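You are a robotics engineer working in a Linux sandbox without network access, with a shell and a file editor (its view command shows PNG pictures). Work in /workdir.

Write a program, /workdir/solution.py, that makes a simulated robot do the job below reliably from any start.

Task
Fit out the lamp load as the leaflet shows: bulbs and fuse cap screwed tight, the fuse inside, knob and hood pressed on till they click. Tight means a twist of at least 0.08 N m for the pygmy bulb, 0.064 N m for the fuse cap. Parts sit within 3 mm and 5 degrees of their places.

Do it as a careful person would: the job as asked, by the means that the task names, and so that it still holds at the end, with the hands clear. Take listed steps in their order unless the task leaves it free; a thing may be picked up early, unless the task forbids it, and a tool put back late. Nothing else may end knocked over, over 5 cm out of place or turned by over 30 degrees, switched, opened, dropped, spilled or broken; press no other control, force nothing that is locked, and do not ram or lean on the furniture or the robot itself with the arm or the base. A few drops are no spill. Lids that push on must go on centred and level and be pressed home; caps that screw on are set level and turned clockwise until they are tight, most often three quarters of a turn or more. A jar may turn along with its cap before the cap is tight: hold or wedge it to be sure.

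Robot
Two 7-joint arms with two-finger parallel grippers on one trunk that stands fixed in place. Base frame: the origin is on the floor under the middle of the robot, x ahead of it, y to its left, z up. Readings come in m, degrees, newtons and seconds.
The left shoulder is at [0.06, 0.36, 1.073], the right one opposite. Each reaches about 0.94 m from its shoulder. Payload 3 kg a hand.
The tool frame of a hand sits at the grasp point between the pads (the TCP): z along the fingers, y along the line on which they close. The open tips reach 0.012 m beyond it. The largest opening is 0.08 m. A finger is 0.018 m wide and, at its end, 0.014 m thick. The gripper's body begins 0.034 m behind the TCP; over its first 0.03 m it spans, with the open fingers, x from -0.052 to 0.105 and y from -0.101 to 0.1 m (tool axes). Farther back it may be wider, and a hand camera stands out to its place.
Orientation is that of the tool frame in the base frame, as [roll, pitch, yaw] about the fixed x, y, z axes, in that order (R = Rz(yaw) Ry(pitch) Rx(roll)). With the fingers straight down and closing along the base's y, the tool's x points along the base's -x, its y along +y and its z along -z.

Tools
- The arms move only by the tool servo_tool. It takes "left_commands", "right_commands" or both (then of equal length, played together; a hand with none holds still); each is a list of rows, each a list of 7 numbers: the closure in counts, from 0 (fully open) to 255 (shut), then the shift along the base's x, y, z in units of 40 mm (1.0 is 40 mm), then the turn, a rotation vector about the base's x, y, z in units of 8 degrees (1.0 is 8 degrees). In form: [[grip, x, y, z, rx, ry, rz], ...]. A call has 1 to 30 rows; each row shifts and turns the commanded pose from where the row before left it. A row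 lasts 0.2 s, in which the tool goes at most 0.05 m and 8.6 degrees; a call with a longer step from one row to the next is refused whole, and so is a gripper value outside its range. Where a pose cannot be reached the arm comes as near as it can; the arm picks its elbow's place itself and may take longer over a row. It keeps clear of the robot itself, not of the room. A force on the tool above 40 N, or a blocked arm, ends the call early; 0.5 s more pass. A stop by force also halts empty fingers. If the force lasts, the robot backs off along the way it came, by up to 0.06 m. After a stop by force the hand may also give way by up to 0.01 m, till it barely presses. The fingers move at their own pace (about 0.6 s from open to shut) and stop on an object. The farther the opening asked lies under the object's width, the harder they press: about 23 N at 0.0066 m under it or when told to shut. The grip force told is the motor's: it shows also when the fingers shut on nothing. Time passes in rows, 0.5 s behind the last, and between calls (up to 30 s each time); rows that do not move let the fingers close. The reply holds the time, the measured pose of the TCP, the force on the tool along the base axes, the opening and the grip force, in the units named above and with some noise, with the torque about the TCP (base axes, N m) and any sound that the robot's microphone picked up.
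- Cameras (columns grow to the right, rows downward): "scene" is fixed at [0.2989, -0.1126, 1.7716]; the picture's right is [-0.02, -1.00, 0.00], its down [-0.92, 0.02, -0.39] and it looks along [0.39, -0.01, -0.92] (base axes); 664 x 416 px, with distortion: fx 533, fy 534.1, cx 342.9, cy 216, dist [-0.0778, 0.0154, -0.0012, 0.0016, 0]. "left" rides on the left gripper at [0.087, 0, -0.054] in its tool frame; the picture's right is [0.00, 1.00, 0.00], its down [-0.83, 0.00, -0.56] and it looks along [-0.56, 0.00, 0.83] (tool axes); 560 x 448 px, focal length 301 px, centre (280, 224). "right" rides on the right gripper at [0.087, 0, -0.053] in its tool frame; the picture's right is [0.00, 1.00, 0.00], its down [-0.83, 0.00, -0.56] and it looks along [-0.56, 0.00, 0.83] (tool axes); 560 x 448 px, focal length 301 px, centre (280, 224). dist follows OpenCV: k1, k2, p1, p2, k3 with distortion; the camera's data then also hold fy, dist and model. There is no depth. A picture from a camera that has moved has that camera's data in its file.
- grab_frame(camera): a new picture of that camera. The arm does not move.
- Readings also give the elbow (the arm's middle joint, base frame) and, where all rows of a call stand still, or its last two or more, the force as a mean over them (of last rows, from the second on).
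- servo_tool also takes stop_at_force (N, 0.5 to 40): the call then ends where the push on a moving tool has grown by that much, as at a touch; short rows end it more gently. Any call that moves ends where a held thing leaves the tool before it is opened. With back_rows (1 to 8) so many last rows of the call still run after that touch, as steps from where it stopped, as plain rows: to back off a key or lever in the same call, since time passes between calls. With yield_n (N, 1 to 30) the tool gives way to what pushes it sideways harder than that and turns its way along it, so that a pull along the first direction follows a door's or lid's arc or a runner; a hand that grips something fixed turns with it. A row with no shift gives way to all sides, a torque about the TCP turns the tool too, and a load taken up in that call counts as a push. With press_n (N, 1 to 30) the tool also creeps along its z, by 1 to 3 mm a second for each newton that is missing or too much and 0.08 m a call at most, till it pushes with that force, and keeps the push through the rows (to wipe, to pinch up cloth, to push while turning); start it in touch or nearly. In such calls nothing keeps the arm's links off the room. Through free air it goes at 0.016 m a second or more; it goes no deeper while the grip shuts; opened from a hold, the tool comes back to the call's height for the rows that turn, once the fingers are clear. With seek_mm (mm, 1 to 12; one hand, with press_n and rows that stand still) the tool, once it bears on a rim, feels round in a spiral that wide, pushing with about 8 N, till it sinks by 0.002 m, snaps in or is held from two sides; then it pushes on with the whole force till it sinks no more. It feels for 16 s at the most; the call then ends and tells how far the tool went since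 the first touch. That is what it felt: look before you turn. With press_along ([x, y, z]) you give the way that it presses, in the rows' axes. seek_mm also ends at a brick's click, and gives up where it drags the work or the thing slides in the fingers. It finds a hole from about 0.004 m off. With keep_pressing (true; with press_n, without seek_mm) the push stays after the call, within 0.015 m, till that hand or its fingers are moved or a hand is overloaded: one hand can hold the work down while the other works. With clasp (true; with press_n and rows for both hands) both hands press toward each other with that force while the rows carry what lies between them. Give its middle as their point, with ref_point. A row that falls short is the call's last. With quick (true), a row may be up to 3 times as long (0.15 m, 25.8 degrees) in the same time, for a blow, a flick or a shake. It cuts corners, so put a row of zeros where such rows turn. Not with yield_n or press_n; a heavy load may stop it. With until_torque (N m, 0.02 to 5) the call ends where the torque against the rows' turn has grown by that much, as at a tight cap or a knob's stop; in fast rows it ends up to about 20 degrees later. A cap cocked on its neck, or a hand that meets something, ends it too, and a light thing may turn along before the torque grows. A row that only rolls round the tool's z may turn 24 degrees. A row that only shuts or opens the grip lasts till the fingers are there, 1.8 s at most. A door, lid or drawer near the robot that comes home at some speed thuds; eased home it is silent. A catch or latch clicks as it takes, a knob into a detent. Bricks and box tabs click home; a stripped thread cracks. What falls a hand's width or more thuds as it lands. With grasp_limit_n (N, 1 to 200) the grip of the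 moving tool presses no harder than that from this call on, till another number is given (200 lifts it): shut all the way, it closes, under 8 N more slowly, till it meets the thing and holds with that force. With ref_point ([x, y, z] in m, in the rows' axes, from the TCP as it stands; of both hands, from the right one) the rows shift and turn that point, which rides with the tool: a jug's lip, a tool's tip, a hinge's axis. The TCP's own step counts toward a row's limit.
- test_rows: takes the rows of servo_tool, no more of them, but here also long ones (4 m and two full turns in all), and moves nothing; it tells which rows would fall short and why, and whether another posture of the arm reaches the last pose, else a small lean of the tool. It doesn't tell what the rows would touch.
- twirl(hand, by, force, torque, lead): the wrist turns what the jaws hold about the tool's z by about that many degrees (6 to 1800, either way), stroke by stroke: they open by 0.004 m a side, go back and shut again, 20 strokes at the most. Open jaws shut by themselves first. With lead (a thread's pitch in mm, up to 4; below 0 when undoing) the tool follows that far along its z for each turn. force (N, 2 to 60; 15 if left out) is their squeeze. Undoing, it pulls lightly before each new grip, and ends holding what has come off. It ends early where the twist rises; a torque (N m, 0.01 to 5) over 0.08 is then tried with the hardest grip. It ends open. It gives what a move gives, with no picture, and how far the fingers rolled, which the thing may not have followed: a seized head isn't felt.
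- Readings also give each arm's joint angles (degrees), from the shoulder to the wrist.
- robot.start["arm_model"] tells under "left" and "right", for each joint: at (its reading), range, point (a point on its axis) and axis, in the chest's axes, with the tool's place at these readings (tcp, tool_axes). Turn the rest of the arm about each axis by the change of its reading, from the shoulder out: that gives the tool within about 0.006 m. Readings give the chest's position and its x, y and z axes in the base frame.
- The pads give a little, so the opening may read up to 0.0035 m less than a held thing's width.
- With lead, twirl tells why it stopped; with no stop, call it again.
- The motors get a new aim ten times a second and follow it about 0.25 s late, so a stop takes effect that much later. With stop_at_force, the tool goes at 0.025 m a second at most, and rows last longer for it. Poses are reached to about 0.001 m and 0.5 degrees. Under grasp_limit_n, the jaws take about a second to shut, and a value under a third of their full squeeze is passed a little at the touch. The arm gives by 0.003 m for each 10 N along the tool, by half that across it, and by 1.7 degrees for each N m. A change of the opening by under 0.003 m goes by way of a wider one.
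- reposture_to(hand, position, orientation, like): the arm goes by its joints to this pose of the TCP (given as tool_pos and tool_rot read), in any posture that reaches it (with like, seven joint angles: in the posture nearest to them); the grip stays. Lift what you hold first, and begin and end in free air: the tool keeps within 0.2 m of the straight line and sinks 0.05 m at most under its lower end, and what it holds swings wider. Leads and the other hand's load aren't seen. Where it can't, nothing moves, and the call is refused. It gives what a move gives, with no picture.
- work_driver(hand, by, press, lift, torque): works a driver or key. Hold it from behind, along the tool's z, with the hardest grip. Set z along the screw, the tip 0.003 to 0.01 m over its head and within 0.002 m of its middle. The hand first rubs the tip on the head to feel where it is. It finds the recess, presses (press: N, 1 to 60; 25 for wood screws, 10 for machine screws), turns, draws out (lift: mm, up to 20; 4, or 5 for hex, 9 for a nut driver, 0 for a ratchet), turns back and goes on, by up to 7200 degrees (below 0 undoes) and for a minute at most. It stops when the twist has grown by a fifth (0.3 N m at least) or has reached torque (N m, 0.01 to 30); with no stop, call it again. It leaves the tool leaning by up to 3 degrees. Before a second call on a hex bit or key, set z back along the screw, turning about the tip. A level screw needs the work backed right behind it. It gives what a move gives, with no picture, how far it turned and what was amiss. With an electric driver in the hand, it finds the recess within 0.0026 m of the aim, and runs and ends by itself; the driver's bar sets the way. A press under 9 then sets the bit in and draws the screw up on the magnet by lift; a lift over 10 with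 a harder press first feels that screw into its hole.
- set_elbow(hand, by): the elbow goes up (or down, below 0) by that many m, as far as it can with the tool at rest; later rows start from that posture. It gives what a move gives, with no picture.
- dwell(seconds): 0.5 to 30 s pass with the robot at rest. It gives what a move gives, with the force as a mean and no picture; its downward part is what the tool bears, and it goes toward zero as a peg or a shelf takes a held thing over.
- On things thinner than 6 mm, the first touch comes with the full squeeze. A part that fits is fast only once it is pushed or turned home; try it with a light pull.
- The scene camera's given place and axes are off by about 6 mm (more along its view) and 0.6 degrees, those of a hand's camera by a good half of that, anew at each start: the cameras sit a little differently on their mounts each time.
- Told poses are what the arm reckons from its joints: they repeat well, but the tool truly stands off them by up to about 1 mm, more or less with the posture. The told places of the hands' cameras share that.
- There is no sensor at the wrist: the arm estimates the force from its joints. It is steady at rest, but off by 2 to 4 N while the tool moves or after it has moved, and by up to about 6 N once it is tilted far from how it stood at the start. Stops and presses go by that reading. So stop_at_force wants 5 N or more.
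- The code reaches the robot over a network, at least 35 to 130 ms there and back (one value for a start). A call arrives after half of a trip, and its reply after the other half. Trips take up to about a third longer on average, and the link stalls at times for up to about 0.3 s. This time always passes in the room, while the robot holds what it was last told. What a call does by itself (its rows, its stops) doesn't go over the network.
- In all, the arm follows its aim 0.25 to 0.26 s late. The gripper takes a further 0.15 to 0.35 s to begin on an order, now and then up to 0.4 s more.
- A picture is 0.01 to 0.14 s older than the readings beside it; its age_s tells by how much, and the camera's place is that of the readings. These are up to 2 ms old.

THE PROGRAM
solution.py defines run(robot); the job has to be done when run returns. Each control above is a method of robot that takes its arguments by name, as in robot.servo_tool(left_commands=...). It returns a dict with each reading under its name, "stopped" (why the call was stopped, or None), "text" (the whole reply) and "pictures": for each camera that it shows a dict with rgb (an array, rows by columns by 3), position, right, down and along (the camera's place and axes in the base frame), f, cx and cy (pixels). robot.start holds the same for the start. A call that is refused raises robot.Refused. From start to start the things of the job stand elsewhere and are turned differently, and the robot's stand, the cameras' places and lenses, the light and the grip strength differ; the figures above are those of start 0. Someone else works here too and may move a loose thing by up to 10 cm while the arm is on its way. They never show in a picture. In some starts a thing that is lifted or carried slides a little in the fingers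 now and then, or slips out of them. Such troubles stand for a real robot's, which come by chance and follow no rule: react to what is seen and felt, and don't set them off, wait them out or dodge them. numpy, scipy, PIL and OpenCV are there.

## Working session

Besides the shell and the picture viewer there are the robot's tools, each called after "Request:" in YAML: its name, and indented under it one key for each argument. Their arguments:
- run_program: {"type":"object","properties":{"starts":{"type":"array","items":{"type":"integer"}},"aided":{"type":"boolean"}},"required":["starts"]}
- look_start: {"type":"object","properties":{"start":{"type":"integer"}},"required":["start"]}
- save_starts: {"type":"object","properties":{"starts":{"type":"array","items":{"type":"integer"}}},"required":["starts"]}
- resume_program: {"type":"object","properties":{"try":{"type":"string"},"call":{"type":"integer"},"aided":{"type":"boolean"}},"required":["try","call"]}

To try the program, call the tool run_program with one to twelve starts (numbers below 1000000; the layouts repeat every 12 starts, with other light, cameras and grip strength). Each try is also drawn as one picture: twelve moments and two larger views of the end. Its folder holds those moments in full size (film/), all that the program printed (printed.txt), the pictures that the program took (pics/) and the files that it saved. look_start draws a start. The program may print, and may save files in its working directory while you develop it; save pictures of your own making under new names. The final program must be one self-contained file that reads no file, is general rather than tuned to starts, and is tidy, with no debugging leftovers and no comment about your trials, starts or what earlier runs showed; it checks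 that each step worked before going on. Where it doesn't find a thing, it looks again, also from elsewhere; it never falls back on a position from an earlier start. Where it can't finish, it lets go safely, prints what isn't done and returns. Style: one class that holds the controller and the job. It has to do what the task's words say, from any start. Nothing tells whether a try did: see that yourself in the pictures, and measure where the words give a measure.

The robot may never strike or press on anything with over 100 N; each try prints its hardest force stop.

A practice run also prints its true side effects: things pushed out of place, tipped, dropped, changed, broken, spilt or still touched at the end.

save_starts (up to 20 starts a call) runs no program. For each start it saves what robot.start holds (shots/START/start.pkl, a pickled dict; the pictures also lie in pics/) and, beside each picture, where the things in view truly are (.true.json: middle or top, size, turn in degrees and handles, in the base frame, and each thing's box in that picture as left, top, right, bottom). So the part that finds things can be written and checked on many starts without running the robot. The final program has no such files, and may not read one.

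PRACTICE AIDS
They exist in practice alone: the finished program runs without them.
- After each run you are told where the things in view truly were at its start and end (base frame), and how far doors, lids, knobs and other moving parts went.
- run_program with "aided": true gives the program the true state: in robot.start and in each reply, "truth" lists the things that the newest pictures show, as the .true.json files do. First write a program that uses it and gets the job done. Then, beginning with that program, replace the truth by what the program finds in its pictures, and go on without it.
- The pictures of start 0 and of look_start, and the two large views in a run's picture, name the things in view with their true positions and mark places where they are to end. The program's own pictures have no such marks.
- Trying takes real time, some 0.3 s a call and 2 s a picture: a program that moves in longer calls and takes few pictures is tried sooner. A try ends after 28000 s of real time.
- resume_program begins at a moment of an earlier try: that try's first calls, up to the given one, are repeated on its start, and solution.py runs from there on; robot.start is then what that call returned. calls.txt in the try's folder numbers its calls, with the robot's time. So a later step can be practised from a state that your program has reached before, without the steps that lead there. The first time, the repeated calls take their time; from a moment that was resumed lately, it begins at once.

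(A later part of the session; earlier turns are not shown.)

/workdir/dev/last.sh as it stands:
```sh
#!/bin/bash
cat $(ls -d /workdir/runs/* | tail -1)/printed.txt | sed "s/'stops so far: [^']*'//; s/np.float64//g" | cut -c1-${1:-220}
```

Request:
run_program:
  starts: [0,1,2,3,4,5,6,7,8,9,10,11]
  aided: true

```text
start 0: the program ran to its end; ended at 14 s after 11 calls; force stops 0; side effects: none; picture: runs/010_start0/film.png
truly, at the start (base frame, m): slim fuse middle [0.837, 0.224, 0.76], turned -88.0 degrees; pygmy bulb middle [0.696, 0.217, 0.771], turned -88.0 degrees; pygmy bulb middle [0.743, 0.219, 0.771], turned -88.0 degrees; pygmy bulb middle [0.79, 0.221, 0.771], turned -88.0 degrees; fuse cap middle [0.681, 0.076, 0.753], turned -95.0 degrees; cream knob middle [0.687, -0.016, 0.749], turned -91.0 degrees; amber hood middle [0.751, -0.106, 0.78], turned 11.0 degrees; soldering iron middle [0.66, 0.5, 0.802], turned 0.0 degrees; iron cord middle [0.658, 0.429, 0.767]; iron rest middle [0.671, 0.5, 0.789], turned -90.0 degrees; bulb rack middle [0.766, 0.22, 0.748], turned -88.0 degrees
truly, at the end (base frame, m): slim fuse middle [0.837, 0.224, 0.76], turned -88.0 degrees; pygmy bulb middle [0.696, 0.217, 0.771], turned -88.0 degrees; pygmy bulb middle [0.743, 0.219, 0.771], turned -88.0 degrees; pygmy bulb middle [0.79, 0.221, 0.771], turned -88.0 degrees; fuse cap middle [0.681, 0.076, 0.753], turned -95.0 degrees; cream knob middle [0.687, -0.016, 0.749], turned -91.0 degrees; amber hood middle [0.751, -0.106, 0.78], turned 11.0 degrees; lamp load case middle [0.795, 0.06, 0.772], turned -90.0 degrees; bulb rack middle [0.766, 0.22, 0.748], turned -88.0 degrees; top drawer unit drawer middle [0.833, 0.06, 0.623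], slid to 0.0 (shut 0.0, open 0.485); film capacitor middle [1.083, 0.092, 0.923], turned -126.0 degrees; film capacitor middle [1.083, 0.03, 0.923], turned -98.0 degrees; film capacitor middle [1.083, 0.159, 0.923], turned -89.0 degrees; film capacitor middle [1.095, 0.061, 0.923], turned -112.0 degrees; film capacitor middle [1.083, 0.09, 0.839], turned -99.0 degrees; film capacitor middle [1.084, -0.037, 0.923], turned -135.0 degrees
truly, parts that move: top drawer unit drawer slides from 0 (shut) to 485 (open) mm: 0 at the start, 0 to 0 on the way, 0 at the end
0        t   4.1 [ 627.3   50.4 1066. ] [179.9, -4.9, -179.8] F [1.4, 1.0, -1.0] M [-0.13, 0.09, 0.06] w 0.0799 0.2 j4 91.1 [] None
1        t   6.5 [705.3  40.3 986.3] [180.0, 0.0, 130.1] F [0.3, 1.0, -1.6] M [-0.29, 0.05, 0.07] w 0.0799 0.1 j4 79.9 [] None
2        t   8.7 [794.8 111.4 887.7] [179.9, 9.8, 90.0] F [-0.6, 0.1, -1.1] M [-0.11, 0.08, -0.02] w 0.0799 0.1 j4 66.1 [] None
3        t  11.7 [733.2  82.1 869.5] [179.8, 22.1, 159.8] F [1.3, 1.5, -0.3] M [-0.2, 0.15, -0.17] w 0.0799 0.0 j4 102.0 [] None
4        t  14.3 [717.3  80.6 953. ] [180.0, -0.2, -145.1] F [0.8, 0.4, -1.4] M [-0.07, 0.0, -0.01] w 0.0799 0.0 j4 83.9 [] None

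start 1: the program ran to its end; ended at 15 s after 11 calls; force stops 0; side effects: none; picture: runs/010_start1/film.png
truly, at the start (base frame, m): slim fuse middle [0.876, 0.194, 0.76], turned -97.0 degrees; pygmy bulb middle [0.736, 0.211, 0.771], turned -97.0 degrees; pygmy bulb middle [0.782, 0.205, 0.771], turned -97.0 degrees; pygmy bulb middle [0.829, 0.2, 0.771], turned -97.0 degrees; fuse cap middle [0.697, 0.14, 0.753], turned -66.0 degrees; cream knob middle [0.697, 0.068, 0.749], turned -98.0 degrees; amber hood middle [0.741, -0.094, 0.78], turned 5.0 degrees; soldering iron middle [0.66, 0.5, 0.802], turned 0.0 degrees; iron cord middle [0.658, 0.429, 0.767]; iron rest middle [0.671, 0.5, 0.789], turned -90.0 degrees; leaflet middle [0.899, -0.383, 0.873], turned -90.0 degrees
truly, at the end (base frame, m): slim fuse middle [0.876, 0.194, 0.76], turned -97.0 degrees; pygmy bulb middle [0.736, 0.211, 0.771], turned -97.0 degrees; pygmy bulb middle [0.782, 0.205, 0.771], turned -97.0 degrees; pygmy bulb middle [0.829, 0.2, 0.771], turned -97.0 degrees; fuse cap middle [0.697, 0.14, 0.753], turned -66.0 degrees; cream knob middle [0.697, 0.068, 0.749], turned -98.0 degrees; amber hood middle [0.741, -0.094, 0.78], turned 5.0 degrees; lamp load case middle [0.795, 0.06, 0.772], turned -90.0 degrees; bulb rack middle [0.805, 0.202, 0.748], turned -97.0 degrees; top drawer unit drawer middle [0.833, 0.06, 0.623], slid to 0.0 (shut 0.0, open 0.485); film capacitor middle [1.083, 0.03, 0.923], turned -98.0 degrees; film capacitor middle [1.083, 0.159, 0.923], turned -89.0 degrees; film capacitor middle [1.095, 0.061, 0.923], turned -112.0 degrees; film capacitor middle [1.083, 0.09, 0.839], turned -99.0 degrees; film capacitor middle [1.083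, 0.028, 0.839], turned -71.0 degrees; film capacitor middle [1.083, 0.157, 0.839], turned -62.0 degrees
truly, parts that move: top drawer unit drawer slides from 0 (shut) to 485 (open) mm: 0 at the start, 0 to 0 on the way, 0 at the end
0        t   4.3 [ 627.6   50.6 1065.6] [179.9, -4.9, 180.0] F [0.5, -1.4, 0.3] M [0.2, 0.11, 0.1] w 0.0799 0.1 j4 91.0 [] None
1        t   6.7 [705.1  40.8 985.6] [179.8, -0.2, 130.0] F [0.5, 0.5, 0.4] M [0.09, 0.03, 0.17] w 0.0799 0.0 j4 79.9 [] None
2        t   8.9 [794.8 111.7 887.5] [179.6, 9.9, 89.9] F [1.0, 0.3, -0.9] M [-0.08, 0.0, -0.05] w 0.0799 0.0 j4 66.7 [] None
3        t  11.9 [734.   82.8 869.5] [179.9, 21.9, 160.0] F [1.3, -1.1, 0.7] M [0.18, 0.15, 0.23] w 0.0799 0.1 j4 101.8 [] None
4        t  14.5 [717.6  80.3 952.9] [-179.9, -0.2, -145.0] F [-0.3, -1.3, -0.7] M [0.16, -0.02, 0.11] w 0.0799 0.0 j4 83.9 [] None

start 2: the program ran to its end; ended at 15 s after 11 calls; force stops 0; side effects: none; picture: runs/010_start2/film.png
truly, at the start (base frame, m): slim fuse middle [0.868, 0.239, 0.76], turned -84.0 degrees; pygmy bulb middle [0.728, 0.226, 0.771], turned -84.0 degrees; pygmy bulb middle [0.774, 0.23, 0.771], turned -84.0 degrees; pygmy bulb middle [0.821, 0.235, 0.771], turned -84.0 degrees; fuse cap middle [0.706, 0.172, 0.753], turned -79.0 degrees; cream knob middle [0.661, 0.031, 0.749], turned -114.0 degrees; amber hood middle [0.77, -0.112, 0.78], turned -3.0 degrees; soldering iron middle [0.66, 0.5, 0.802], turned 0.0 degrees; iron cord middle [0.658, 0.429, 0.767]; iron rest middle [0.671, 0.5, 0.789], turned -90.0 degrees; bulb rack middle [0.797, 0.233, 0.748], turned -84.0 degrees; brass wool middle [0.7, 0.6, 0.783], slid to -0.0 (shut 0.0, open 0.012); temperature dial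 middle [0.836, 0.499, 0.79], turned to 0.0 degrees (shut 0.0, open 240.0); brass wool pot middle [0.7, 0.6, 0.775], turned -90.0 degrees; solder reel middle [0.8, 0.6, 0.771], turned -65.0 degrees; soldering station middle [0.92, 0.5, 0.807], turned -102.0 degrees
truly, at the end (base frame, m): slim fuse middle [0.868, 0.239, 0.76], turned -84.0 degrees; pygmy bulb middle [0.728, 0.226, 0.771], turned -84.0 degrees; pygmy bulb middle [0.774, 0.23, 0.771], turned -84.0 degrees; pygmy bulb middle [0.821, 0.235, 0.771], turned -84.0 degrees; fuse cap middle [0.706, 0.172, 0.753], turned -79.0 degrees; cream knob middle [0.661, 0.031, 0.749], turned -114.0 degrees; amber hood middle [0.77, -0.112, 0.78], turned -3.0 degrees; lamp load case middle [0.795, 0.06, 0.772], turned -90.0 degrees; bulb rack middle [0.797, 0.233, 0.748], turned -84.0 degrees; top drawer unit drawer middle [0.833, 0.06, 0.623], slid to 0.0 (shut 0.0, open 0.485); film capacitor middle [1.083, 0.03, 0.923], turned -98.0 degrees; film capacitor middle [1.083, 0.159, 0.923], turned -89.0 degrees; film capacitor middle [1.095, 0.061, 0.923], turned -112.0 degrees; film capacitor middle [1.083, 0.09, 0.839], turned -99.0 degrees; film capacitor middle [1.083, 0.028, 0.839], turned -71.0 degrees; film capacitor middle [1.083, 0.157, 0.839], turned -62.0 degrees
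truly, parts that move: brass wool slides from 0 (shut) to 12 (open) mm: -0 at the start, -0 to -0 on the way, -0 at the end; temperature dial turns from 0 (shut) to 240 (open) degrees: 0 at the start, 0 to 0 on the way, 0 at the end; top drawer unit drawer slides from 0 (shut) to 485 (open) mm: 0 at the start, 0 to 0 on the way, 0 at the end
0        t   4.5 [ 627.6   49.7 1066.6] [180.0, -4.8, 179.8] F [0.8, -1.5, 0.7] M [0.05, -0.01, -0.03] w 0.0799 0.0 j4 90.9 [] None
1        t   6.9 [705.   40.1 986.5] [-179.8, -0.2, 129.9] F [0.5, 0.6, -0.2] M [-0.2, -0.01, 0.05] w 0.0799 0.1 j4 79.6 [] None
2        t   9.1 [794.1 111.1 888.6] [179.8, 10.0, 90.1] F [-0.1, -0.9, 0.7] M [0.12, -0.02, 0.03] w 0.0799 0.1 j4 66.7 [] None
3        t  12.1 [733.3  82.  869.7] [-179.8, 22.0, 159.9] F [0.3, 0.6, -0.4] M [-0.09, -0.02, -0.04] w 0.0799 0.0 j4 102.0 [] None
4        t  14.7 [717.2  80.  953.2] [179.7, 0.1, -144.8] F [-0.1, -0.2, -0.7] M [-0.14, -0.13, -0.04] w 0.0799 0.0 j4 83.7 [] None

start 3: the program ran to its end; ended at 15 s after 11 calls; force stops 0; side effects: none; picture: runs/010_start3/film.png
truly, at the start (base frame, m): slim fuse middle [0.902, 0.216, 0.76], turned -86.0 degrees; pygmy bulb middle [0.761, 0.205, 0.771], turned -86.0 degrees; pygmy bulb middle [0.808, 0.209, 0.771], turned -86.0 degrees; pygmy bulb middle [0.855, 0.212, 0.771], turned -86.0 degrees; fuse cap middle [0.705, 0.007, 0.753], turned -110.0 degrees; cream knob middle [0.683, 0.064, 0.749], turned -86.0 degrees; amber hood middle [0.762, -0.101, 0.78], turned 6.0 degrees; soldering iron middle [0.66, 0.5, 0.802], turned 0.0 degrees; iron cord middle [0.658, 0.429, 0.767]; iron rest middle [0.671, 0.5, 0.789], turned -90.0 degrees; leaflet middle [0.867, -0.382,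 0.873], turned -91.0 degrees; bulb rack middle [0.831, 0.211, 0.748], turned -86.0 degrees; temperature dial middle [0.836, 0.499, 0.79], turned to 0.0 degrees (shut 0.0, open 240.0); brass wool middle [0.7, 0.6, 0.783], slid to -0.0 (shut 0.0, open 0.012); brass wool pot middle [0.7, 0.6, 0.775], turned -90.0 degrees; lamp load case middle [0.795, 0.06, 0.772], turned -90.0 degrees
truly, at the end (base frame, m): slim fuse middle [0.902, 0.216, 0.76], turned -86.0 degrees; pygmy bulb middle [0.761, 0.205, 0.771], turned -86.0 degrees; pygmy bulb middle [0.808, 0.209, 0.771], turned -86.0 degrees; pygmy bulb middle [0.855, 0.212, 0.771], turned -86.0 degrees; fuse cap middle [0.705, 0.007, 0.753], turned -110.0 degrees; cream knob middle [0.683, 0.064, 0.749], turned -86.0 degrees; amber hood middle [0.762, -0.101, 0.78], turned 6.0 degrees; lamp load case middle [0.795, 0.06, 0.772], turned -90.0 degrees; bulb rack middle [0.831, 0.211, 0.748], turned -86.0 degrees; top drawer unit drawer middle [0.833, 0.06, 0.623], slid to 0.0 (shut 0.0, open 0.485); film capacitor middle [1.083, 0.092, 0.923], turned -126.0 degrees; film capacitor middle [1.083, 0.03, 0.923], turned -98.0 degrees; film capacitor middle [1.083, 0.159, 0.923], turned -89.0 degrees; film capacitor middle [1.095, 0.061, 0.923], turned -112.0 degrees; film capacitor middle [1.083, 0.09, 0.839], turned -99.0 degrees; film capacitor middle [1.084, -0.037, 0.923], turned -135.0 degrees
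truly, parts that move: temperature dial turns from 0 (shut) to 240 (open) degrees: 0 at the start, 0 to 0 on the way, 0 at the end; brass wool slides from 0 (shut) to 12 (open) mm: -0 at the start, -0 to -0 on the way, -0 at the end; soldering station switch slides from 0 (shut) to 10 (open) mm: 0 at the start, 0 to 0 on the way, 0 at the end; top drawer unit drawer slides from 0 (shut) to 485 (open) mm: 0 at the start, 0 to 0 on the way, 0 at the end; middle middle parts cabinet drawer slides from 0 (shut) to 125 (open) mm: 0 at the start, 0 to 0 on the way, 0 at the end
0        t   4.2 [ 627.8   50.  1066.5] [179.9, -4.9, 179.8] F [0.3, -0.3, -0.7] M [-0.14, 0.16, -0.09] w 0.0799 0.1 j4 90.8 [] None
1        t   6.8 [705.1  40.2 986.7] [-179.8, -0.2, 130.0] F [0.5, 0.1, -0.3] M [-0.23, 0.15, -0.13] w 0.0799 0.1 j4 79.6 [] None
2        t   9.1 [794.6 111.1 888. ] [-179.8, 10.1, 89.9] F [0.1, -0.4, -0.6] M [-0.05, -0.14, -0.19] w 0.0799 0.1 j4 66.0 [] None
3        t  12.3 [733.6  82.5 869.9] [-179.9, 21.9, 160.1] F [-0.4, 0.4, 0.5] M [-0.3, -0.08, -0.03] w 0.0799 0.1 j4 102.0 [] None
4        t  15.0 [717.2  80.4 953.8] [-180.0, 0.0, -145.0] F [0.3, 0.4, -0.7] M [-0.2, -0.02, -0.13] w 0.0799 0.0 j4 83.9 [] None

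start 4: the program ran to its end; ended at 15 s after 11 calls; force stops 0; side effects: none; picture: runs/010_start4/film.png
truly, at the start (base frame, m): slim fuse middle [0.821, 0.202, 0.76], turned -102.0 degrees; pygmy bulb middle [0.683, 0.23, 0.771], turned -102.0 degrees; pygmy bulb middle [0.729, 0.221, 0.771], turned -102.0 degrees; pygmy bulb middle [0.775, 0.211, 0.771], turned -102.0 degrees; fuse cap middle [0.659, 0.093, 0.753], turned -112.0 degrees; cream knob middle [0.671, 0.003, 0.749], turned -82.0 degrees; amber hood middle [0.762, -0.106, 0.78], turned -9.0 degrees; soldering iron middle [0.66, 0.5, 0.802], turned 0.0 degrees; iron cord middle [0.658, 0.429, 0.767]; iron rest middle [0.671, 0.5, 0.789], turned -90.0 degrees; bulb rack middle [0.752, 0.216, 0.748], turned -102.0 degrees; brass wool middle [0.7, 0.6, 0.783], slid to -0.0 (shut 0.0, open 0.012); temperature dial middle [0.836, 0.499, 0.79], turned to 0.0 degrees (shut 0.0, open 240.0); brass wool pot middle [0.7, 0.6, 0.775], turned -90.0 degrees; soldering station switch middle [0.855, 0.553, 0.798], slid to 0.0 (shut 0.0, open 0.01); solder reel middle [0.8, 0.6, 0.771], turned -65.0 degrees
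truly, at the end (base frame, m): slim fuse middle [0.821, 0.202, 0.76], turned -102.0 degrees; pygmy bulb middle [0.683, 0.23, 0.771], turned -102.0 degrees; pygmy bulb middle [0.729, 0.221, 0.771], turned -102.0 degrees; pygmy bulb middle [0.775, 0.211, 0.771], turned -102.0 degrees; fuse cap middle [0.659, 0.093, 0.753], turned -112.0 degrees; cream knob middle [0.671, 0.003, 0.749], turned -82.0 degrees; amber hood middle [0.762, -0.106, 0.78], turned -9.0 degrees; lamp load case middle [0.795, 0.06, 0.772], turned -90.0 degrees; bulb rack middle [0.752, 0.216, 0.748], turned -102.0 degrees; top drawer unit drawer middle [0.833, 0.06, 0.623], slid to 0.0 (shut 0.0, open 0.485); film capacitor middle [1.083, 0.159, 0.923], turned -89.0 degrees; film capacitor middle [1.083, 0.09, 0.839], turned -99.0 degrees; film capacitor middle [1.083, 0.157, 0.839], turned -62.0 degrees; top middle parts cabinet drawer middle [1.115, 0.06, 0.94], slid to 0.0 (shut 0.0, open 0.125); iron cord middle [0.658, 0.429, 0.767]; film capacitor middle [1.083, -0.038, 0.839], turned -108.0 degrees
truly, parts that move: brass wool slides from 0 (shut) to 12 (open) mm: -0 at the start, -0 to -0 on the way, -0 at the end; temperature dial turns from 0 (shut) to 240 (open) degrees: 0 at the start, 0 to 0 on the way, 0 at the end; soldering station switch slides from 0 (shut) to 10 (open) mm: 0 at the start, 0 to 0 on the way, 0 at the end; top drawer unit drawer slides from 0 (shut) to 485 (open) mm: 0 at the start, 0 to 0 on the way, 0 at the end; top middle parts cabinet drawer slides from 0 (shut) to 125 (open) mm: 0 at the start, 0 to 0 on the way, 0 at the end
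0        t   4.6 [ 627.8   50.1 1066.6] [-179.9, -5.3, -179.8] F [-2.2, -0.1, 0.0] M [-0.04, -0.27, -0.07] w 0.0799 0.1 j4 90.5 [] None
1        t   7.0 [705.2  40.3 986.4] [180.0, 0.0, 130.1] F [-1.1, 1.6, 0.0] M [-0.08, -0.06, 0.12] w 0.0799 0.1 j4 79.9 [] None
2        t   9.3 [795.  111.8 887.9] [-179.8, 10.1, 90.0] F [-1.7, 0.8, 1.1] M [-0.1, -0.1, 0.16] w 0.0799 0.0 j4 65.9 [] None
3        t  12.3 [733.8  82.3 869.8] [-179.9, 21.8, 160.1] F [-1.8, 0.9, -0.2] M [0.08, -0.14, 0.04] w 0.0799 0.1 j4 101.8 [] None
4        t  15.0 [717.1  80.1 953.3] [-179.8, -0.2, -145.1] F [-1.2, 1.2, -0.9] M [-0.11, -0.12, 0.11] w 0.0799 0.0 j4 83.9 [] None

start 5: the program ran to its end; ended at 15 s after 11 calls; force stops 0; side effects: none; picture: runs/010_start5/film.png
truly, at the start (base frame, m): slim fuse middle [0.902, 0.221, 0.76], turned -92.0 degrees; pygmy bulb middle [0.761, 0.226, 0.771], turned -92.0 degrees; pygmy bulb middle [0.808, 0.225, 0.771], turned -92.0 degrees; pygmy bulb middle [0.855, 0.223, 0.771], turned -92.0 degrees; fuse cap middle [0.671, 0.075, 0.753], turned -86.0 degrees; cream knob middle [0.701, 0.025, 0.749], turned -88.0 degrees; amber hood middle [0.781, -0.106, 0.78], turned 9.0 degrees; soldering iron middle [0.66, 0.5, 0.802], turned 0.0 degrees; iron cord middle [0.658, 0.429, 0.767]; iron rest middle [0.671, 0.5, 0.789], turned -90.0 degrees; bulb rack middle [0.831, 0.224, 0.748], turned -92.0 degrees; brass wool middle [0.7, 0.6, 0.783], slid to -0.0 (shut 0.0, open 0.012); temperature dial middle [0.836, 0.499, 0.79], turned to 0.0 degrees (shut 0.0, open 240.0); brass wool pot middle [0.7, 0.6, 0.775], turned -90.0 degrees; lamp load case middle [0.795, 0.06, 0.772], turned -90.0 degrees; soldering station switch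 middle [0.855, 0.553, 0.798], slid to 0.0 (shut 0.0, open 0.01)
truly, at the end (base frame, m): slim fuse middle [0.902, 0.221, 0.76], turned -92.0 degrees; pygmy bulb middle [0.761, 0.226, 0.771], turned -92.0 degrees; pygmy bulb middle [0.808, 0.225, 0.771], turned -92.0 degrees; pygmy bulb middle [0.855, 0.223, 0.771], turned -92.0 degrees; fuse cap middle [0.671, 0.075, 0.753], turned -86.0 degrees; cream knob middle [0.701, 0.025, 0.749], turned -88.0 degrees; amber hood middle [0.781, -0.106, 0.78], turned 9.0 degrees; lamp load case middle [0.795, 0.06, 0.772], turned -90.0 degrees; bulb rack middle [0.831, 0.224, 0.748], turned -92.0 degrees; top drawer unit drawer middle [0.833, 0.06, 0.623], slid to 0.0 (shut 0.0, open 0.485); film capacitor middle [1.083, 0.03, 0.923], turned -98.0 degrees; film capacitor middle [1.083, 0.159, 0.923], turned -89.0 degrees; film capacitor middle [1.095, 0.061, 0.923], turned -112.0 degrees; film capacitor middle [1.083, 0.09, 0.839], turned -99.0 degrees; film capacitor middle [1.083, 0.028, 0.839], turned -71.0 degrees; film capacitor middle [1.083, 0.157, 0.839], turned -62.0 degrees
truly, parts that move: brass wool slides from 0 (shut) to 12 (open) mm: -0 at the start, -0 to -0 on the way, -0 at the end; temperature dial turns from 0 (shut) to 240 (open) degrees: 0 at the start, 0 to 0 on the way, 0 at the end; soldering station switch slides from 0 (shut) to 10 (open) mm: 0 at the start, 0 to 0 on the way, 0 at the end; top drawer unit drawer slides from 0 (shut) to 485 (open) mm: 0 at the start, 0 to 0 on the way, 0 at the end
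0        t   4.4 [ 627.5   50.3 1065.7] [-179.9, -4.9, -179.9] F [-0.6, 0.2, 0.4] M [-0.04, 0.01, -0.03] w 0.08 0.0 j4 91.1 [] None
1        t   6.9 [705.   40.6 985.7] [-180.0, 0.1, 130.1] F [-0.5, -1.7, 0.6] M [0.2, 0.11, -0.05] w 0.08 0.2 j4 80.2 [] None
2        t   9.2 [794.1 111.4 887.9] [180.0, 10.1, 89.9] F [1.4, -1.1, 0.6] M [0.16, 0.14, 0.02] w 0.08 0.2 j4 66.6 [] None
3        t  12.3 [733.   82.  869.1] [-179.9, 22.1, 160.2] F [0.1, 1.3, 1.1] M [0.04, 0.16, -0.21] w 0.08 0.1 j4 102.1 [] None
4        t  15.0 [717.3  80.4 952.8] [179.9, -0.1, -144.9] F [1.4, 0.5, 0.8] M [-0.07, 0.23, -0.08] w 0.08 0.1 j4 83.8 [] None

start 6: the program ran to its end; ended at 15 s after 11 calls; force stops 0; side effects: none; picture: runs/010_start6/film.png
truly, at the start (base frame, m): slim fuse middle [0.831, 0.23, 0.76], turned -88.0 degrees; pygmy bulb middle [0.69, 0.224, 0.771], turned -88.0 degrees; pygmy bulb middle [0.737, 0.226, 0.771], turned -88.0 degrees; pygmy bulb middle [0.784, 0.228, 0.771], turned -88.0 degrees; fuse cap middle [0.657, 0.118, 0.753], turned -69.0 degrees; cream knob middle [0.688, 0.022, 0.749], turned -58.0 degrees; amber hood middle [0.792, -0.093, 0.78], turned -12.0 degrees; soldering iron middle [0.66, 0.5, 0.802], turned 0.0 degrees; iron cord middle [0.658, 0.429, 0.767]; iron rest middle [0.67, 0.5, 0.789], turned -90.0 degrees; brass wool middle [0.7, 0.6, 0.783], slid to -0.0 (shut 0.0, open 0.012); brass wool pot middle [0.7, 0.6, 0.775], turned -90.0 degrees; bulb rack middle [0.76, 0.227, 0.748], turned -88.0 degrees; temperature dial middle [0.836, 0.499, 0.79], turned to 0.0 degrees (shut 0.0, open 240.0)
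truly, at the end (base frame, m): slim fuse middle [0.831, 0.23, 0.76], turned -88.0 degrees; pygmy bulb middle [0.69, 0.224, 0.771], turned -88.0 degrees; pygmy bulb middle [0.737, 0.226, 0.771], turned -88.0 degrees; pygmy bulb middle [0.784, 0.228, 0.771], turned -88.0 degrees; fuse cap middle [0.657, 0.118, 0.753], turned -69.0 degrees; cream knob middle [0.688, 0.022, 0.749], turned -58.0 degrees; amber hood middle [0.792, -0.093, 0.78], turned -12.0 degrees; lamp load case middle [0.795, 0.06, 0.772], turned -90.0 degrees; bulb rack middle [0.76, 0.227, 0.748], turned -88.0 degrees; top drawer unit drawer middle [0.833, 0.06, 0.623], slid to 0.0 (shut 0.0, open 0.485); film capacitor middle [1.083, 0.092, 0.923], turned -126.0 degrees; film capacitor middle [1.083, 0.031, 0.923], turned -98.0 degrees; film capacitor middle [1.083, 0.159, 0.923], turned -89.0 degrees; film capacitor middle [1.083, 0.091, 0.839], turned -99.0 degrees; film capacitor middle [1.083, 0.029, 0.839], turned -71.0 degrees; film capacitor middle [1.083, 0.157, 0.839], turned -62.0 degrees
truly, parts that move: brass wool slides from 0 (shut) to 12 (open) mm: -0 at the start, -0 to -0 on the way, -0 at the end; temperature dial turns from 0 (shut) to 240 (open) degrees: 0 at the start, 0 to 0 on the way, 0 at the end; top drawer unit drawer slides from 0 (shut) to 485 (open) mm: 0 at the start, 0 to 0 on the way, 0 at the end; top middle parts cabinet drawer slides from 0 (shut) to 125 (open) mm: 0 at the start, 0 to 0 on the way, 0 at the end
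0        t   4.5 [ 628.3   49.6 1066.1] [179.9, -5.1, -179.9] F [0.2, 1.7, 0.8] M [-0.18, 0.13, 0.35] w 0.0799 0.1 j4 90.5 [] None
1        t   7.0 [705.3  40.3 986.1] [-180.0, 0.2, 130.0] F [0.3, 2.8, -0.3] M [-0.41, 0.04, 0.26] w 0.0799 0.1 j4 80.0 [] None
2        t   9.2 [794.9 111.3 888.1] [-179.9, 9.9, 90.0] F [-0.1, 2.4, -0.4] M [-0.14, 0.11, 0.22] w 0.0799 0.1 j4 65.8 [] None
3        t  12.3 [734.2  82.  868.8] [179.9, 22.0, 160.1] F [0.4, 2.5, 0.8] M [-0.19, 0.11, -0.01] w 0.0799 0.0 j4 101.6 [] None
4        t  14.9 [717.3  79.7 952.9] [179.8, 0.2, -145.1] F [0.9, 1.1, -0.6] M [-0.22, 0.24, 0.12] w 0.0799 0.0 j4 83.8 [] None

start 7: the program ran to its end; ended at 16 s after 11 calls; force stops 0; side effects: none; picture: runs/010_start7/film.png
truly, at the start (base frame, m): slim fuse middle [0.83, 0.195, 0.76], turned -104.0 degrees; pygmy bulb middle [0.693, 0.23, 0.771], turned -104.0 degrees; pygmy bulb middle [0.739, 0.219, 0.771], turned -104.0 degrees; pygmy bulb middle [0.784, 0.207, 0.771], turned -104.0 degrees; fuse cap middle [0.657, 0.048, 0.753], turned -72.0 degrees; cream knob middle [0.674, -0.024, 0.749], turned -115.0 degrees; amber hood middle [0.81, -0.09, 0.78], turned -10.0 degrees; iron cord middle [0.658, 0.429, 0.767]; soldering iron middle [0.66, 0.5, 0.802], turned 0.0 degrees; iron rest middle [0.67, 0.5, 0.789], turned -90.0 degrees; lamp load case middle [0.795, 0.06, 0.772], turned -90.0 degrees; bulb rack middle [0.761, 0.213, 0.748], turned -104.0 degrees; leaflet middle [0.91, -0.381, 0.873], turned -90.0 degrees
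truly, at the end (base frame, m): slim fuse middle [0.83, 0.195, 0.76], turned -104.0 degrees; pygmy bulb middle [0.693, 0.23, 0.771], turned -104.0 degrees; pygmy bulb middle [0.739, 0.219, 0.771], turned -104.0 degrees; pygmy bulb middle [0.784, 0.207, 0.771], turned -104.0 degrees; fuse cap middle [0.657, 0.048, 0.753], turned -72.0 degrees; cream knob middle [0.674, -0.024, 0.749], turned -115.0 degrees; amber hood middle [0.81, -0.09, 0.78], turned -10.0 degrees; lamp load case middle [0.795, 0.06, 0.772], turned -90.0 degrees; bulb rack middle [0.761, 0.213, 0.748], turned -104.0 degrees; top drawer unit drawer middle [0.833, 0.06, 0.623], slid to 0.0 (shut 0.0, open 0.485); film capacitor middle [1.083, 0.091, 0.839], turned -99.0 degrees; film capacitor middle [1.083, 0.029, 0.839], turned -71.0 degrees; film capacitor middle [1.083, 0.157, 0.839], turned -62.0 degrees; film capacitor middle [1.083, 0.221, 0.923], turned -117.0 degrees; top middle parts cabinet drawer middle [1.115, 0.06, 0.94], slid to 0.0 (shut 0.0, open 0.125); iron cord middle [0.658, 0.429, 0.767]
truly, parts that move: top drawer unit drawer slides from 0 (shut) to 485 (open) mm: 0 at the start, 0 to 0 on the way, 0 at the end; top middle parts cabinet drawer slides from 0 (shut) to 125 (open) mm: 0 at the start, 0 to 0 on the way, 0 at the end
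0        t   5.0 [ 628.1   49.5 1066.2] [179.9, -5.0, 179.8] F [-0.1, -0.1, -0.8] M [-0.01, 0.02, -0.1] w 0.0802 0.1 j4 90.5 [] None
1        t   7.6 [705.6  40.3 986.9] [180.0, 0.2, 129.9] F [-0.5, 0.8, -1.0] M [0.07, 0.06, -0.21] w 0.0802 0.0 j4 79.9 [] None
2        t   9.9 [795.1 110.5 888.3] [179.8, 10.1, 90.1] F [0.8, -0.2, 0.8] M [0.0, 0.09, -0.12] w 0.0802 0.1 j4 66.3 [] None
3        t  13.0 [734.2  82.  869.6] [-179.9, 21.8, 160.0] F [-0.6, -0.1, 0.4] M [0.05, -0.11, 0.02] w 0.0802 0.0 j4 101.6 [] None
4        t  15.8 [717.9  79.9 952.9] [-180.0, 0.1, -145.0] F [-0.5, 1.6, -1.3] M [-0.21, 0.0, -0.15] w 0.0802 0.0 j4 83.7 [] None

start 8: the program ran to its end; ended at 15 s after 11 calls; force stops 0; side effects: none; picture: runs/010_start8/film.png
truly, at the start (base frame, m): slim fuse middle [0.806, 0.219, 0.76], turned -85.0 degrees; pygmy bulb middle [0.666, 0.207, 0.771], turned -85.0 degrees; pygmy bulb middle [0.713, 0.211, 0.771], turned -85.0 degrees; pygmy bulb middle [0.759, 0.215, 0.771], turned -85.0 degrees; fuse cap middle [0.705, 0.081, 0.753], turned -124.0 degrees; cream knob middle [0.671, 0.028, 0.749], turned -129.0 degrees; amber hood middle [0.737, -0.087, 0.78], turned 0.0 degrees; soldering iron middle [0.66, 0.5, 0.802], turned 0.0 degrees; iron cord middle [0.658, 0.429, 0.767]; lamp load case middle [0.795, 0.06, 0.772], turned -90.0 degrees; iron rest middle [0.67, 0.5, 0.789], turned -90.0 degrees; bulb rack middle [0.735, 0.213, 0.748], turned -85.0 degrees; leaflet middle [0.931, -0.383, 0.873], turned -92.0 degrees
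truly, at the end (base frame, m): slim fuse middle [0.806, 0.219, 0.76], turned -85.0 degrees; pygmy bulb middle [0.666, 0.207, 0.771], turned -85.0 degrees; pygmy bulb middle [0.713, 0.211, 0.771], turned -85.0 degrees; pygmy bulb middle [0.759, 0.215, 0.771], turned -85.0 degrees; fuse cap middle [0.705, 0.081, 0.753], turned -124.0 degrees; cream knob middle [0.671, 0.028, 0.749], turned -129.0 degrees; amber hood middle [0.737, -0.087, 0.78], turned 0.0 degrees; lamp load case middle [0.795, 0.06, 0.772], turned -90.0 degrees; bulb rack middle [0.735, 0.213, 0.748], turned -85.0 degrees; top drawer unit drawer middle [0.833, 0.06, 0.623], slid to 0.0 (shut 0.0, open 0.485); film capacitor middle [1.083, 0.092, 0.923], turned -126.0 degrees; film capacitor middle [1.083, 0.031, 0.923], turned -98.0 degrees; film capacitor middle [1.083, 0.091, 0.839], turned -99.0 degrees; film capacitor middle [1.083, 0.157, 0.839], turned -62.0 degrees; top middle parts cabinet drawer middle [1.115, 0.06, 0.94], slid to 0.0 (shut 0.0, open 0.125); iron cord middle [0.658, 0.429, 0.767]
truly, parts that move: top drawer unit drawer slides from 0 (shut) to 485 (open) mm: 0 at the start, 0 to 0 on the way, 0 at the end; top middle parts cabinet drawer slides from 0 (shut) to 125 (open) mm: 0 at the start, 0 to 0 on the way, 0 at the end; middle middle parts cabinet drawer slides from 0 (shut) to 125 (open) mm: 0 at the start, 0 to 0 on the way, 0 at the end
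0        t   4.5 [ 627.4   49.9 1066.3] [180.0, -4.8, 180.0] F [0.1, 0.2, -0.8] M [0.04, 0.0, -0.07] w 0.0799 0.1 j4 91.1 [] None
1        t   7.0 [705.3  40.8 985.8] [179.8, -0.1, 129.9] F [-0.4, -0.6, 1.0] M [0.18, -0.1, -0.04] w 0.0799 0.0 j4 80.0 [] None
2        t   9.2 [795.3 111.5 887.9] [180.0, 10.0, 90.1] F [0.3, -0.1, 0.4] M [0.04, 0.03, -0.06] w 0.0799 0.1 j4 66.0 [] None
3        t  12.3 [733.8  82.3 869.1] [179.8, 22.0, 160.0] F [2.0, -1.1, 0.4] M [0.22, 0.33, 0.04] w 0.0799 0.1 j4 101.8 [] None
4        t  14.9 [717.5  80.1 952.7] [-179.8, 0.0, -144.9] F [1.5, -1.5, -2.2] M [0.3, 0.21, -0.14] w 0.0799 0.1 j4 84.0 [] None

start 9: the program ran to its end; ended at 15 s after 11 calls; force stops 0; side effects: none; picture: runs/010_start9/film.png
truly, at the start (base frame, m): slim fuse middle [0.841, 0.243, 0.76], turned -92.0 degrees; pygmy bulb middle [0.7, 0.247, 0.771], turned -92.0 degrees; pygmy bulb middle [0.747, 0.245, 0.771], turned -92.0 degrees; pygmy bulb middle [0.794, 0.244, 0.771], turned -92.0 degrees; fuse cap middle [0.709, 0.158, 0.753], turned -88.0 degrees; cream knob middle [0.685, 0.052, 0.749], turned -103.0 degrees; amber hood middle [0.781, -0.099, 0.78], turned -8.0 degrees; soldering iron middle [0.66, 0.5, 0.802], turned 0.0 degrees; iron cord middle [0.658, 0.429, 0.767]; iron rest middle [0.671, 0.5, 0.789], turned -90.0 degrees; leaflet middle [0.902, -0.387, 0.873], turned -90.0 degrees; bulb rack middle [0.77, 0.245, 0.748], turned -92.0 degrees; lamp load case middle [0.795, 0.06, 0.772], turned -90.0 degrees; temperature dial middle [0.836, 0.499, 0.79], turned to 0.0 degrees (shut 0.0, open 240.0); brass wool middle [0.7, 0.6, 0.783], slid to -0.0 (shut 0.0, open 0.012)
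truly, at the end (base frame, m): slim fuse middle [0.841, 0.243, 0.76], turned -92.0 degrees; pygmy bulb middle [0.7, 0.247, 0.771], turned -92.0 degrees; pygmy bulb middle [0.747, 0.245, 0.771], turned -92.0 degrees; pygmy bulb middle [0.794, 0.244, 0.771], turned -92.0 degrees; fuse cap middle [0.709, 0.158, 0.753], turned -88.0 degrees; cream knob middle [0.685, 0.052, 0.749], turned -103.0 degrees; amber hood middle [0.781, -0.099, 0.78], turned -8.0 degrees; lamp load case middle [0.795, 0.06, 0.772], turned -90.0 degrees; bulb rack middle [0.77, 0.245, 0.748], turned -92.0 degrees; top drawer unit drawer middle [0.833, 0.06, 0.623], slid to 0.0 (shut 0.0, open 0.485); film capacitor middle [1.083, 0.092, 0.923], turned -126.0 degrees; film capacitor middle [1.083, 0.03, 0.923], turned -98.0 degrees; film capacitor middle [1.083, 0.159, 0.923], turned -89.0 degrees; film capacitor middle [1.095, 0.061, 0.923], turned -112.0 degrees; film capacitor middle [1.083, 0.09, 0.839], turned -99.0 degrees; film capacitor middle [1.083, 0.028, 0.839], turned -71.0 degrees
truly, parts that move: temperature dial turns from 0 (shut) to 240 (open) degrees: 0 at the start, 0 to 0 on the way, 0 at the end; brass wool slides from 0 (shut) to 12 (open) mm: -0 at the start, -0 to -0 on the way, -0 at the end; top drawer unit drawer slides from 0 (shut) to 485 (open) mm: 0 at the start, 0 to 0 on the way, 0 at the end
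0        t   4.5 [ 628.    49.3 1066.1] [179.8, -4.9, 180.0] F [-0.3, 0.0, 0.7] M [0.18, 0.05, 0.02] w 0.0801 0.0 j4 90.7 [] None
1        t   7.0 [705.8  40.  985.9] [-180.0, 0.0, 129.9] F [0.7, -0.2, 0.7] M [0.16, 0.02, 0.05] w 0.0801 0.0 j4 79.7 [] None
2        t   9.2 [794.5 110.8 887.4] [-179.9, 10.1, 90.0] F [0.9, -0.3, 2.7] M [0.19, 0.09, 0.18] w 0.0801 0.1 j4 66.0 [] None
3        t  12.3 [734.   82.1 869.3] [-179.9, 22.1, 159.8] F [0.7, -1.9, 0.9] M [0.24, 0.27, 0.23] w 0.0801 0.1 j4 101.9 [] None
4        t  14.9 [717.8  79.7 952.6] [179.9, -0.2, -145.1] F [0.7, -0.2, 1.1] M [0.18, 0.1, 0.1] w 0.0801 0.0 j4 83.5 [] None

start 10: the program ran to its end; ended at 15 s after 11 calls; force stops 0; side effects: none; picture: runs/010_start10/film.png
truly, at the start (base frame, m): slim fuse middle [0.853, 0.213, 0.76], turned -85.0 degrees; pygmy bulb middle [0.713, 0.2, 0.771], turned -85.0 degrees; pygmy bulb middle [0.76, 0.204, 0.771], turned -85.0 degrees; pygmy bulb middle [0.807, 0.209, 0.771], turned -85.0 degrees; fuse cap middle [0.667, 0.139, 0.753], turned -90.0 degrees; cream knob middle [0.689, 0.059, 0.749], turned -55.0 degrees; amber hood middle [0.82, -0.088, 0.78], turned -1.0 degrees; iron cord middle [0.658, 0.429, 0.767]; soldering iron middle [0.66, 0.5, 0.802], turned 0.0 degrees; leaflet middle [0.81, -0.384, 0.873], turned -91.0 degrees; iron rest middle [0.671, 0.5, 0.789], turned -90.0 degrees; bulb rack middle [0.783, 0.207, 0.748], turned -85.0 degrees; lamp load case middle [0.795, 0.06, 0.772], turned -90.0 degrees
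truly, at the end (base frame, m): slim fuse middle [0.853, 0.213, 0.76], turned -85.0 degrees; pygmy bulb middle [0.713, 0.2, 0.771], turned -85.0 degrees; pygmy bulb middle [0.76, 0.204, 0.771], turned -85.0 degrees; pygmy bulb middle [0.807, 0.209, 0.771], turned -85.0 degrees; fuse cap middle [0.667, 0.139, 0.753], turned -90.0 degrees; cream knob middle [0.689, 0.059, 0.749], turned -55.0 degrees; amber hood middle [0.82, -0.088, 0.78], turned -1.0 degrees; lamp load case middle [0.795, 0.06, 0.772], turned -90.0 degrees; bulb rack middle [0.783, 0.207, 0.748], turned -85.0 degrees; top drawer unit drawer middle [0.833, 0.06, 0.623], slid to 0.0 (shut 0.0, open 0.485); film capacitor middle [1.083, 0.092, 0.923], turned -126.0 degrees; film capacitor middle [1.083, 0.03, 0.923], turned -98.0 degrees; film capacitor middle [1.083, 0.159, 0.923], turned -89.0 degrees; film capacitor middle [1.095, 0.061, 0.923], turned -112.0 degrees; film capacitor middle [1.083, 0.09, 0.839], turned -99.0 degrees; film capacitor middle [1.084, -0.037, 0.923], turned -135.0 degrees
truly, parts that move: top drawer unit drawer slides from 0 (shut) to 485 (open) mm: 0 at the start, 0 to 0 on the way, 0 at the end
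0        t   4.3 [ 627.8   50.5 1066.6] [-179.9, -5.1, -180.0] F [0.5, 0.4, -0.8] M [-0.18, 0.11, -0.07] w 0.08 0.0 j4 90.7 [] None
1        t   6.7 [705.2  40.6 986.6] [-179.9, 0.2, 129.9] F [-0.5, 1.3, -0.6] M [-0.27, -0.01, -0.01] w 0.08 0.1 j4 80.2 [] None
2        t   8.9 [794.7 112.  888.1] [180.0, 10.2, 90.2] F [0.1, 2.2, -0.1] M [-0.35, 0.14, 0.01] w 0.08 0.0 j4 66.3 [] None
3        t  12.1 [734.   82.6 869.6] [-179.9, 22.0, 160.0] F [-0.8, 1.4, 0.3] M [-0.11, -0.06, -0.15] w 0.08 0.0 j4 101.8 [] None
4        t  14.7 [717.6  80.5 953. ] [-179.9, 0.3, -145.0] F [0.0, 1.2, 0.6] M [-0.26, 0.05, -0.08] w 0.08 0.1 j4 84.2 [] None

start 11: the program ran to its end; ended at 15 s after 11 calls; force stops 0; side effects: none; picture: runs/010_start11/film.png
truly, at the start (base frame, m): slim fuse middle [0.843, 0.196, 0.76], turned -91.0 degrees; pygmy bulb middle [0.702, 0.199, 0.771], turned -91.0 degrees; pygmy bulb middle [0.749, 0.198, 0.771], turned -91.0 degrees; pygmy bulb middle [0.796, 0.197, 0.771], turned -91.0 degrees; fuse cap middle [0.684, 0.086, 0.753], turned -103.0 degrees; cream knob middle [0.712, 0.008, 0.749], turned -88.0 degrees; amber hood middle [0.809, -0.099, 0.78], turned 6.0 degrees; iron cord middle [0.658, 0.429, 0.767]; soldering iron middle [0.66, 0.5, 0.802], turned 0.0 degrees; bulb rack middle [0.772, 0.198, 0.748], turned -91.0 degrees; iron rest middle [0.671, 0.5, 0.789], turned -90.0 degrees; lamp load case middle [0.795, 0.06, 0.772], turned -90.0 degrees; leaflet middle [0.87, -0.384, 0.873], turned -88.0 degrees; brass wool pot middle [0.7, 0.6, 0.775], turned -90.0 degrees
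truly, at the end (base frame, m): slim fuse middle [0.843, 0.196, 0.76], turned -91.0 degrees; pygmy bulb middle [0.702, 0.199, 0.771], turned -91.0 degrees; pygmy bulb middle [0.749, 0.198, 0.771], turned -91.0 degrees; pygmy bulb middle [0.796, 0.197, 0.771], turned -91.0 degrees; fuse cap middle [0.684, 0.086, 0.753], turned -103.0 degrees; cream knob middle [0.712, 0.008, 0.749], turned -88.0 degrees; amber hood middle [0.809, -0.099, 0.78], turned 6.0 degrees; lamp load case middle [0.795, 0.06, 0.772], turned -90.0 degrees; bulb rack middle [0.772, 0.198, 0.748], turned -91.0 degrees; top drawer unit drawer middle [0.833, 0.06, 0.623], slid to 0.0 (shut 0.0, open 0.485); film capacitor middle [1.083, 0.092, 0.923], turned -126.0 degrees; film capacitor middle [1.083, 0.03, 0.923], turned -98.0 degrees; film capacitor middle [1.083, 0.159, 0.923], turned -89.0 degrees; film capacitor middle [1.095, 0.061, 0.923], turned -112.0 degrees; film capacitor middle [1.083, 0.09, 0.839], turned -99.0 degrees; film capacitor middle [1.084, -0.037, 0.923], turned -135.0 degrees
truly, parts that move: top drawer unit drawer slides from 0 (shut) to 485 (open) mm: 0 at the start, 0 to 0 on the way, 0 at the end
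0        t   4.4 [ 627.8   50.1 1067. ] [-180.0, -5.0, 180.0] F [-0.6, -0.4, 0.8] M [0.1, -0.19, -0.11] w 0.0799 0.0 j4 90.7 [] None
1        t   6.9 [705.1  40.4 987.1] [180.0, 0.0, 130.1] F [-0.3, -0.2, 0.2] M [0.13, -0.06, 0.01] w 0.0799 0.1 j4 79.9 [] None
2        t   9.2 [794.9 110.8 888. ] [179.8, 9.8, 89.9] F [-0.5, -0.9, 0.4] M [0.13, 0.28, -0.03] w 0.0799 0.0 j4 66.3 [] None
3        t  12.2 [733.6  82.8 870. ] [-179.8, 22.0, 160.2] F [0.1, 0.3, -0.4] M [0.04, -0.05, -0.08] w 0.0799 0.1 j4 102.0 [] None
4        t  14.9 [717.2  79.6 953.5] [-179.9, 0.0, -145.0] F [-0.2, -0.9, 0.9] M [0.05, 0.19, 0.18] w 0.0799 0.1 j4 84.0 [] None
```

```bash
cd /workdir; ls runs; dev/last.sh; ls $(ls -d runs/* | tail -1)/pics
```

```text
002_start1
003_start0
004_start0
005_start0
006_start0
007_start0
008_start0
009_start0
010_start0
010_start1
010_start10
010_start11
010_start2
010_start3
010_start4
010_start5
010_start6
010_start7
010_start8
010_start9
0        t   4.5 [ 628.    49.3 1066.1] [179.8, -4.9, 180.0] F [-0.3, 0.0, 0.7] M [0.18, 0.05, 0.02] w 0.0801 0.0 j4 90.7 [] None
1        t   7.0 [705.8  40.  985.9] [-180.0, 0.0, 129.9] F [0.7, -0.2, 0.7] M [0.16, 0.02, 0.05] w 0.0801 0.0 j4 79.7 [] None
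2        t   9.2 [794.5 110.8 887.4] [-179.9, 10.1, 90.0] F [0.9, -0.3, 2.7] M [0.19, 0.09, 0.18] w 0.0801 0.1 j4 66.0 [] None
3        t  12.3 [734.   82.1 869.3] [-179.9, 22.1, 159.8] F [0.7, -1.9, 0.9] M [0.24, 0.27, 0.23] w 0.0801 0.1 j4 101.9 [] None
4        t  14.9 [717.8  79.7 952.6] [179.9, -0.2, -145.1] F [0.7, -0.2, 1.1] M [0.18, 0.1, 0.1] w 0.0801 0.0 j4 83.5 [] None
000_left.json
000_left.png
000_right.json
000_right.png
000_scene.json
000_scene.png
003_left.json
003_left.png
006_left.json
006_left.png
008_left.json
008_left.png
011_left.json
011_left.png
013_left.json
013_left.png
```

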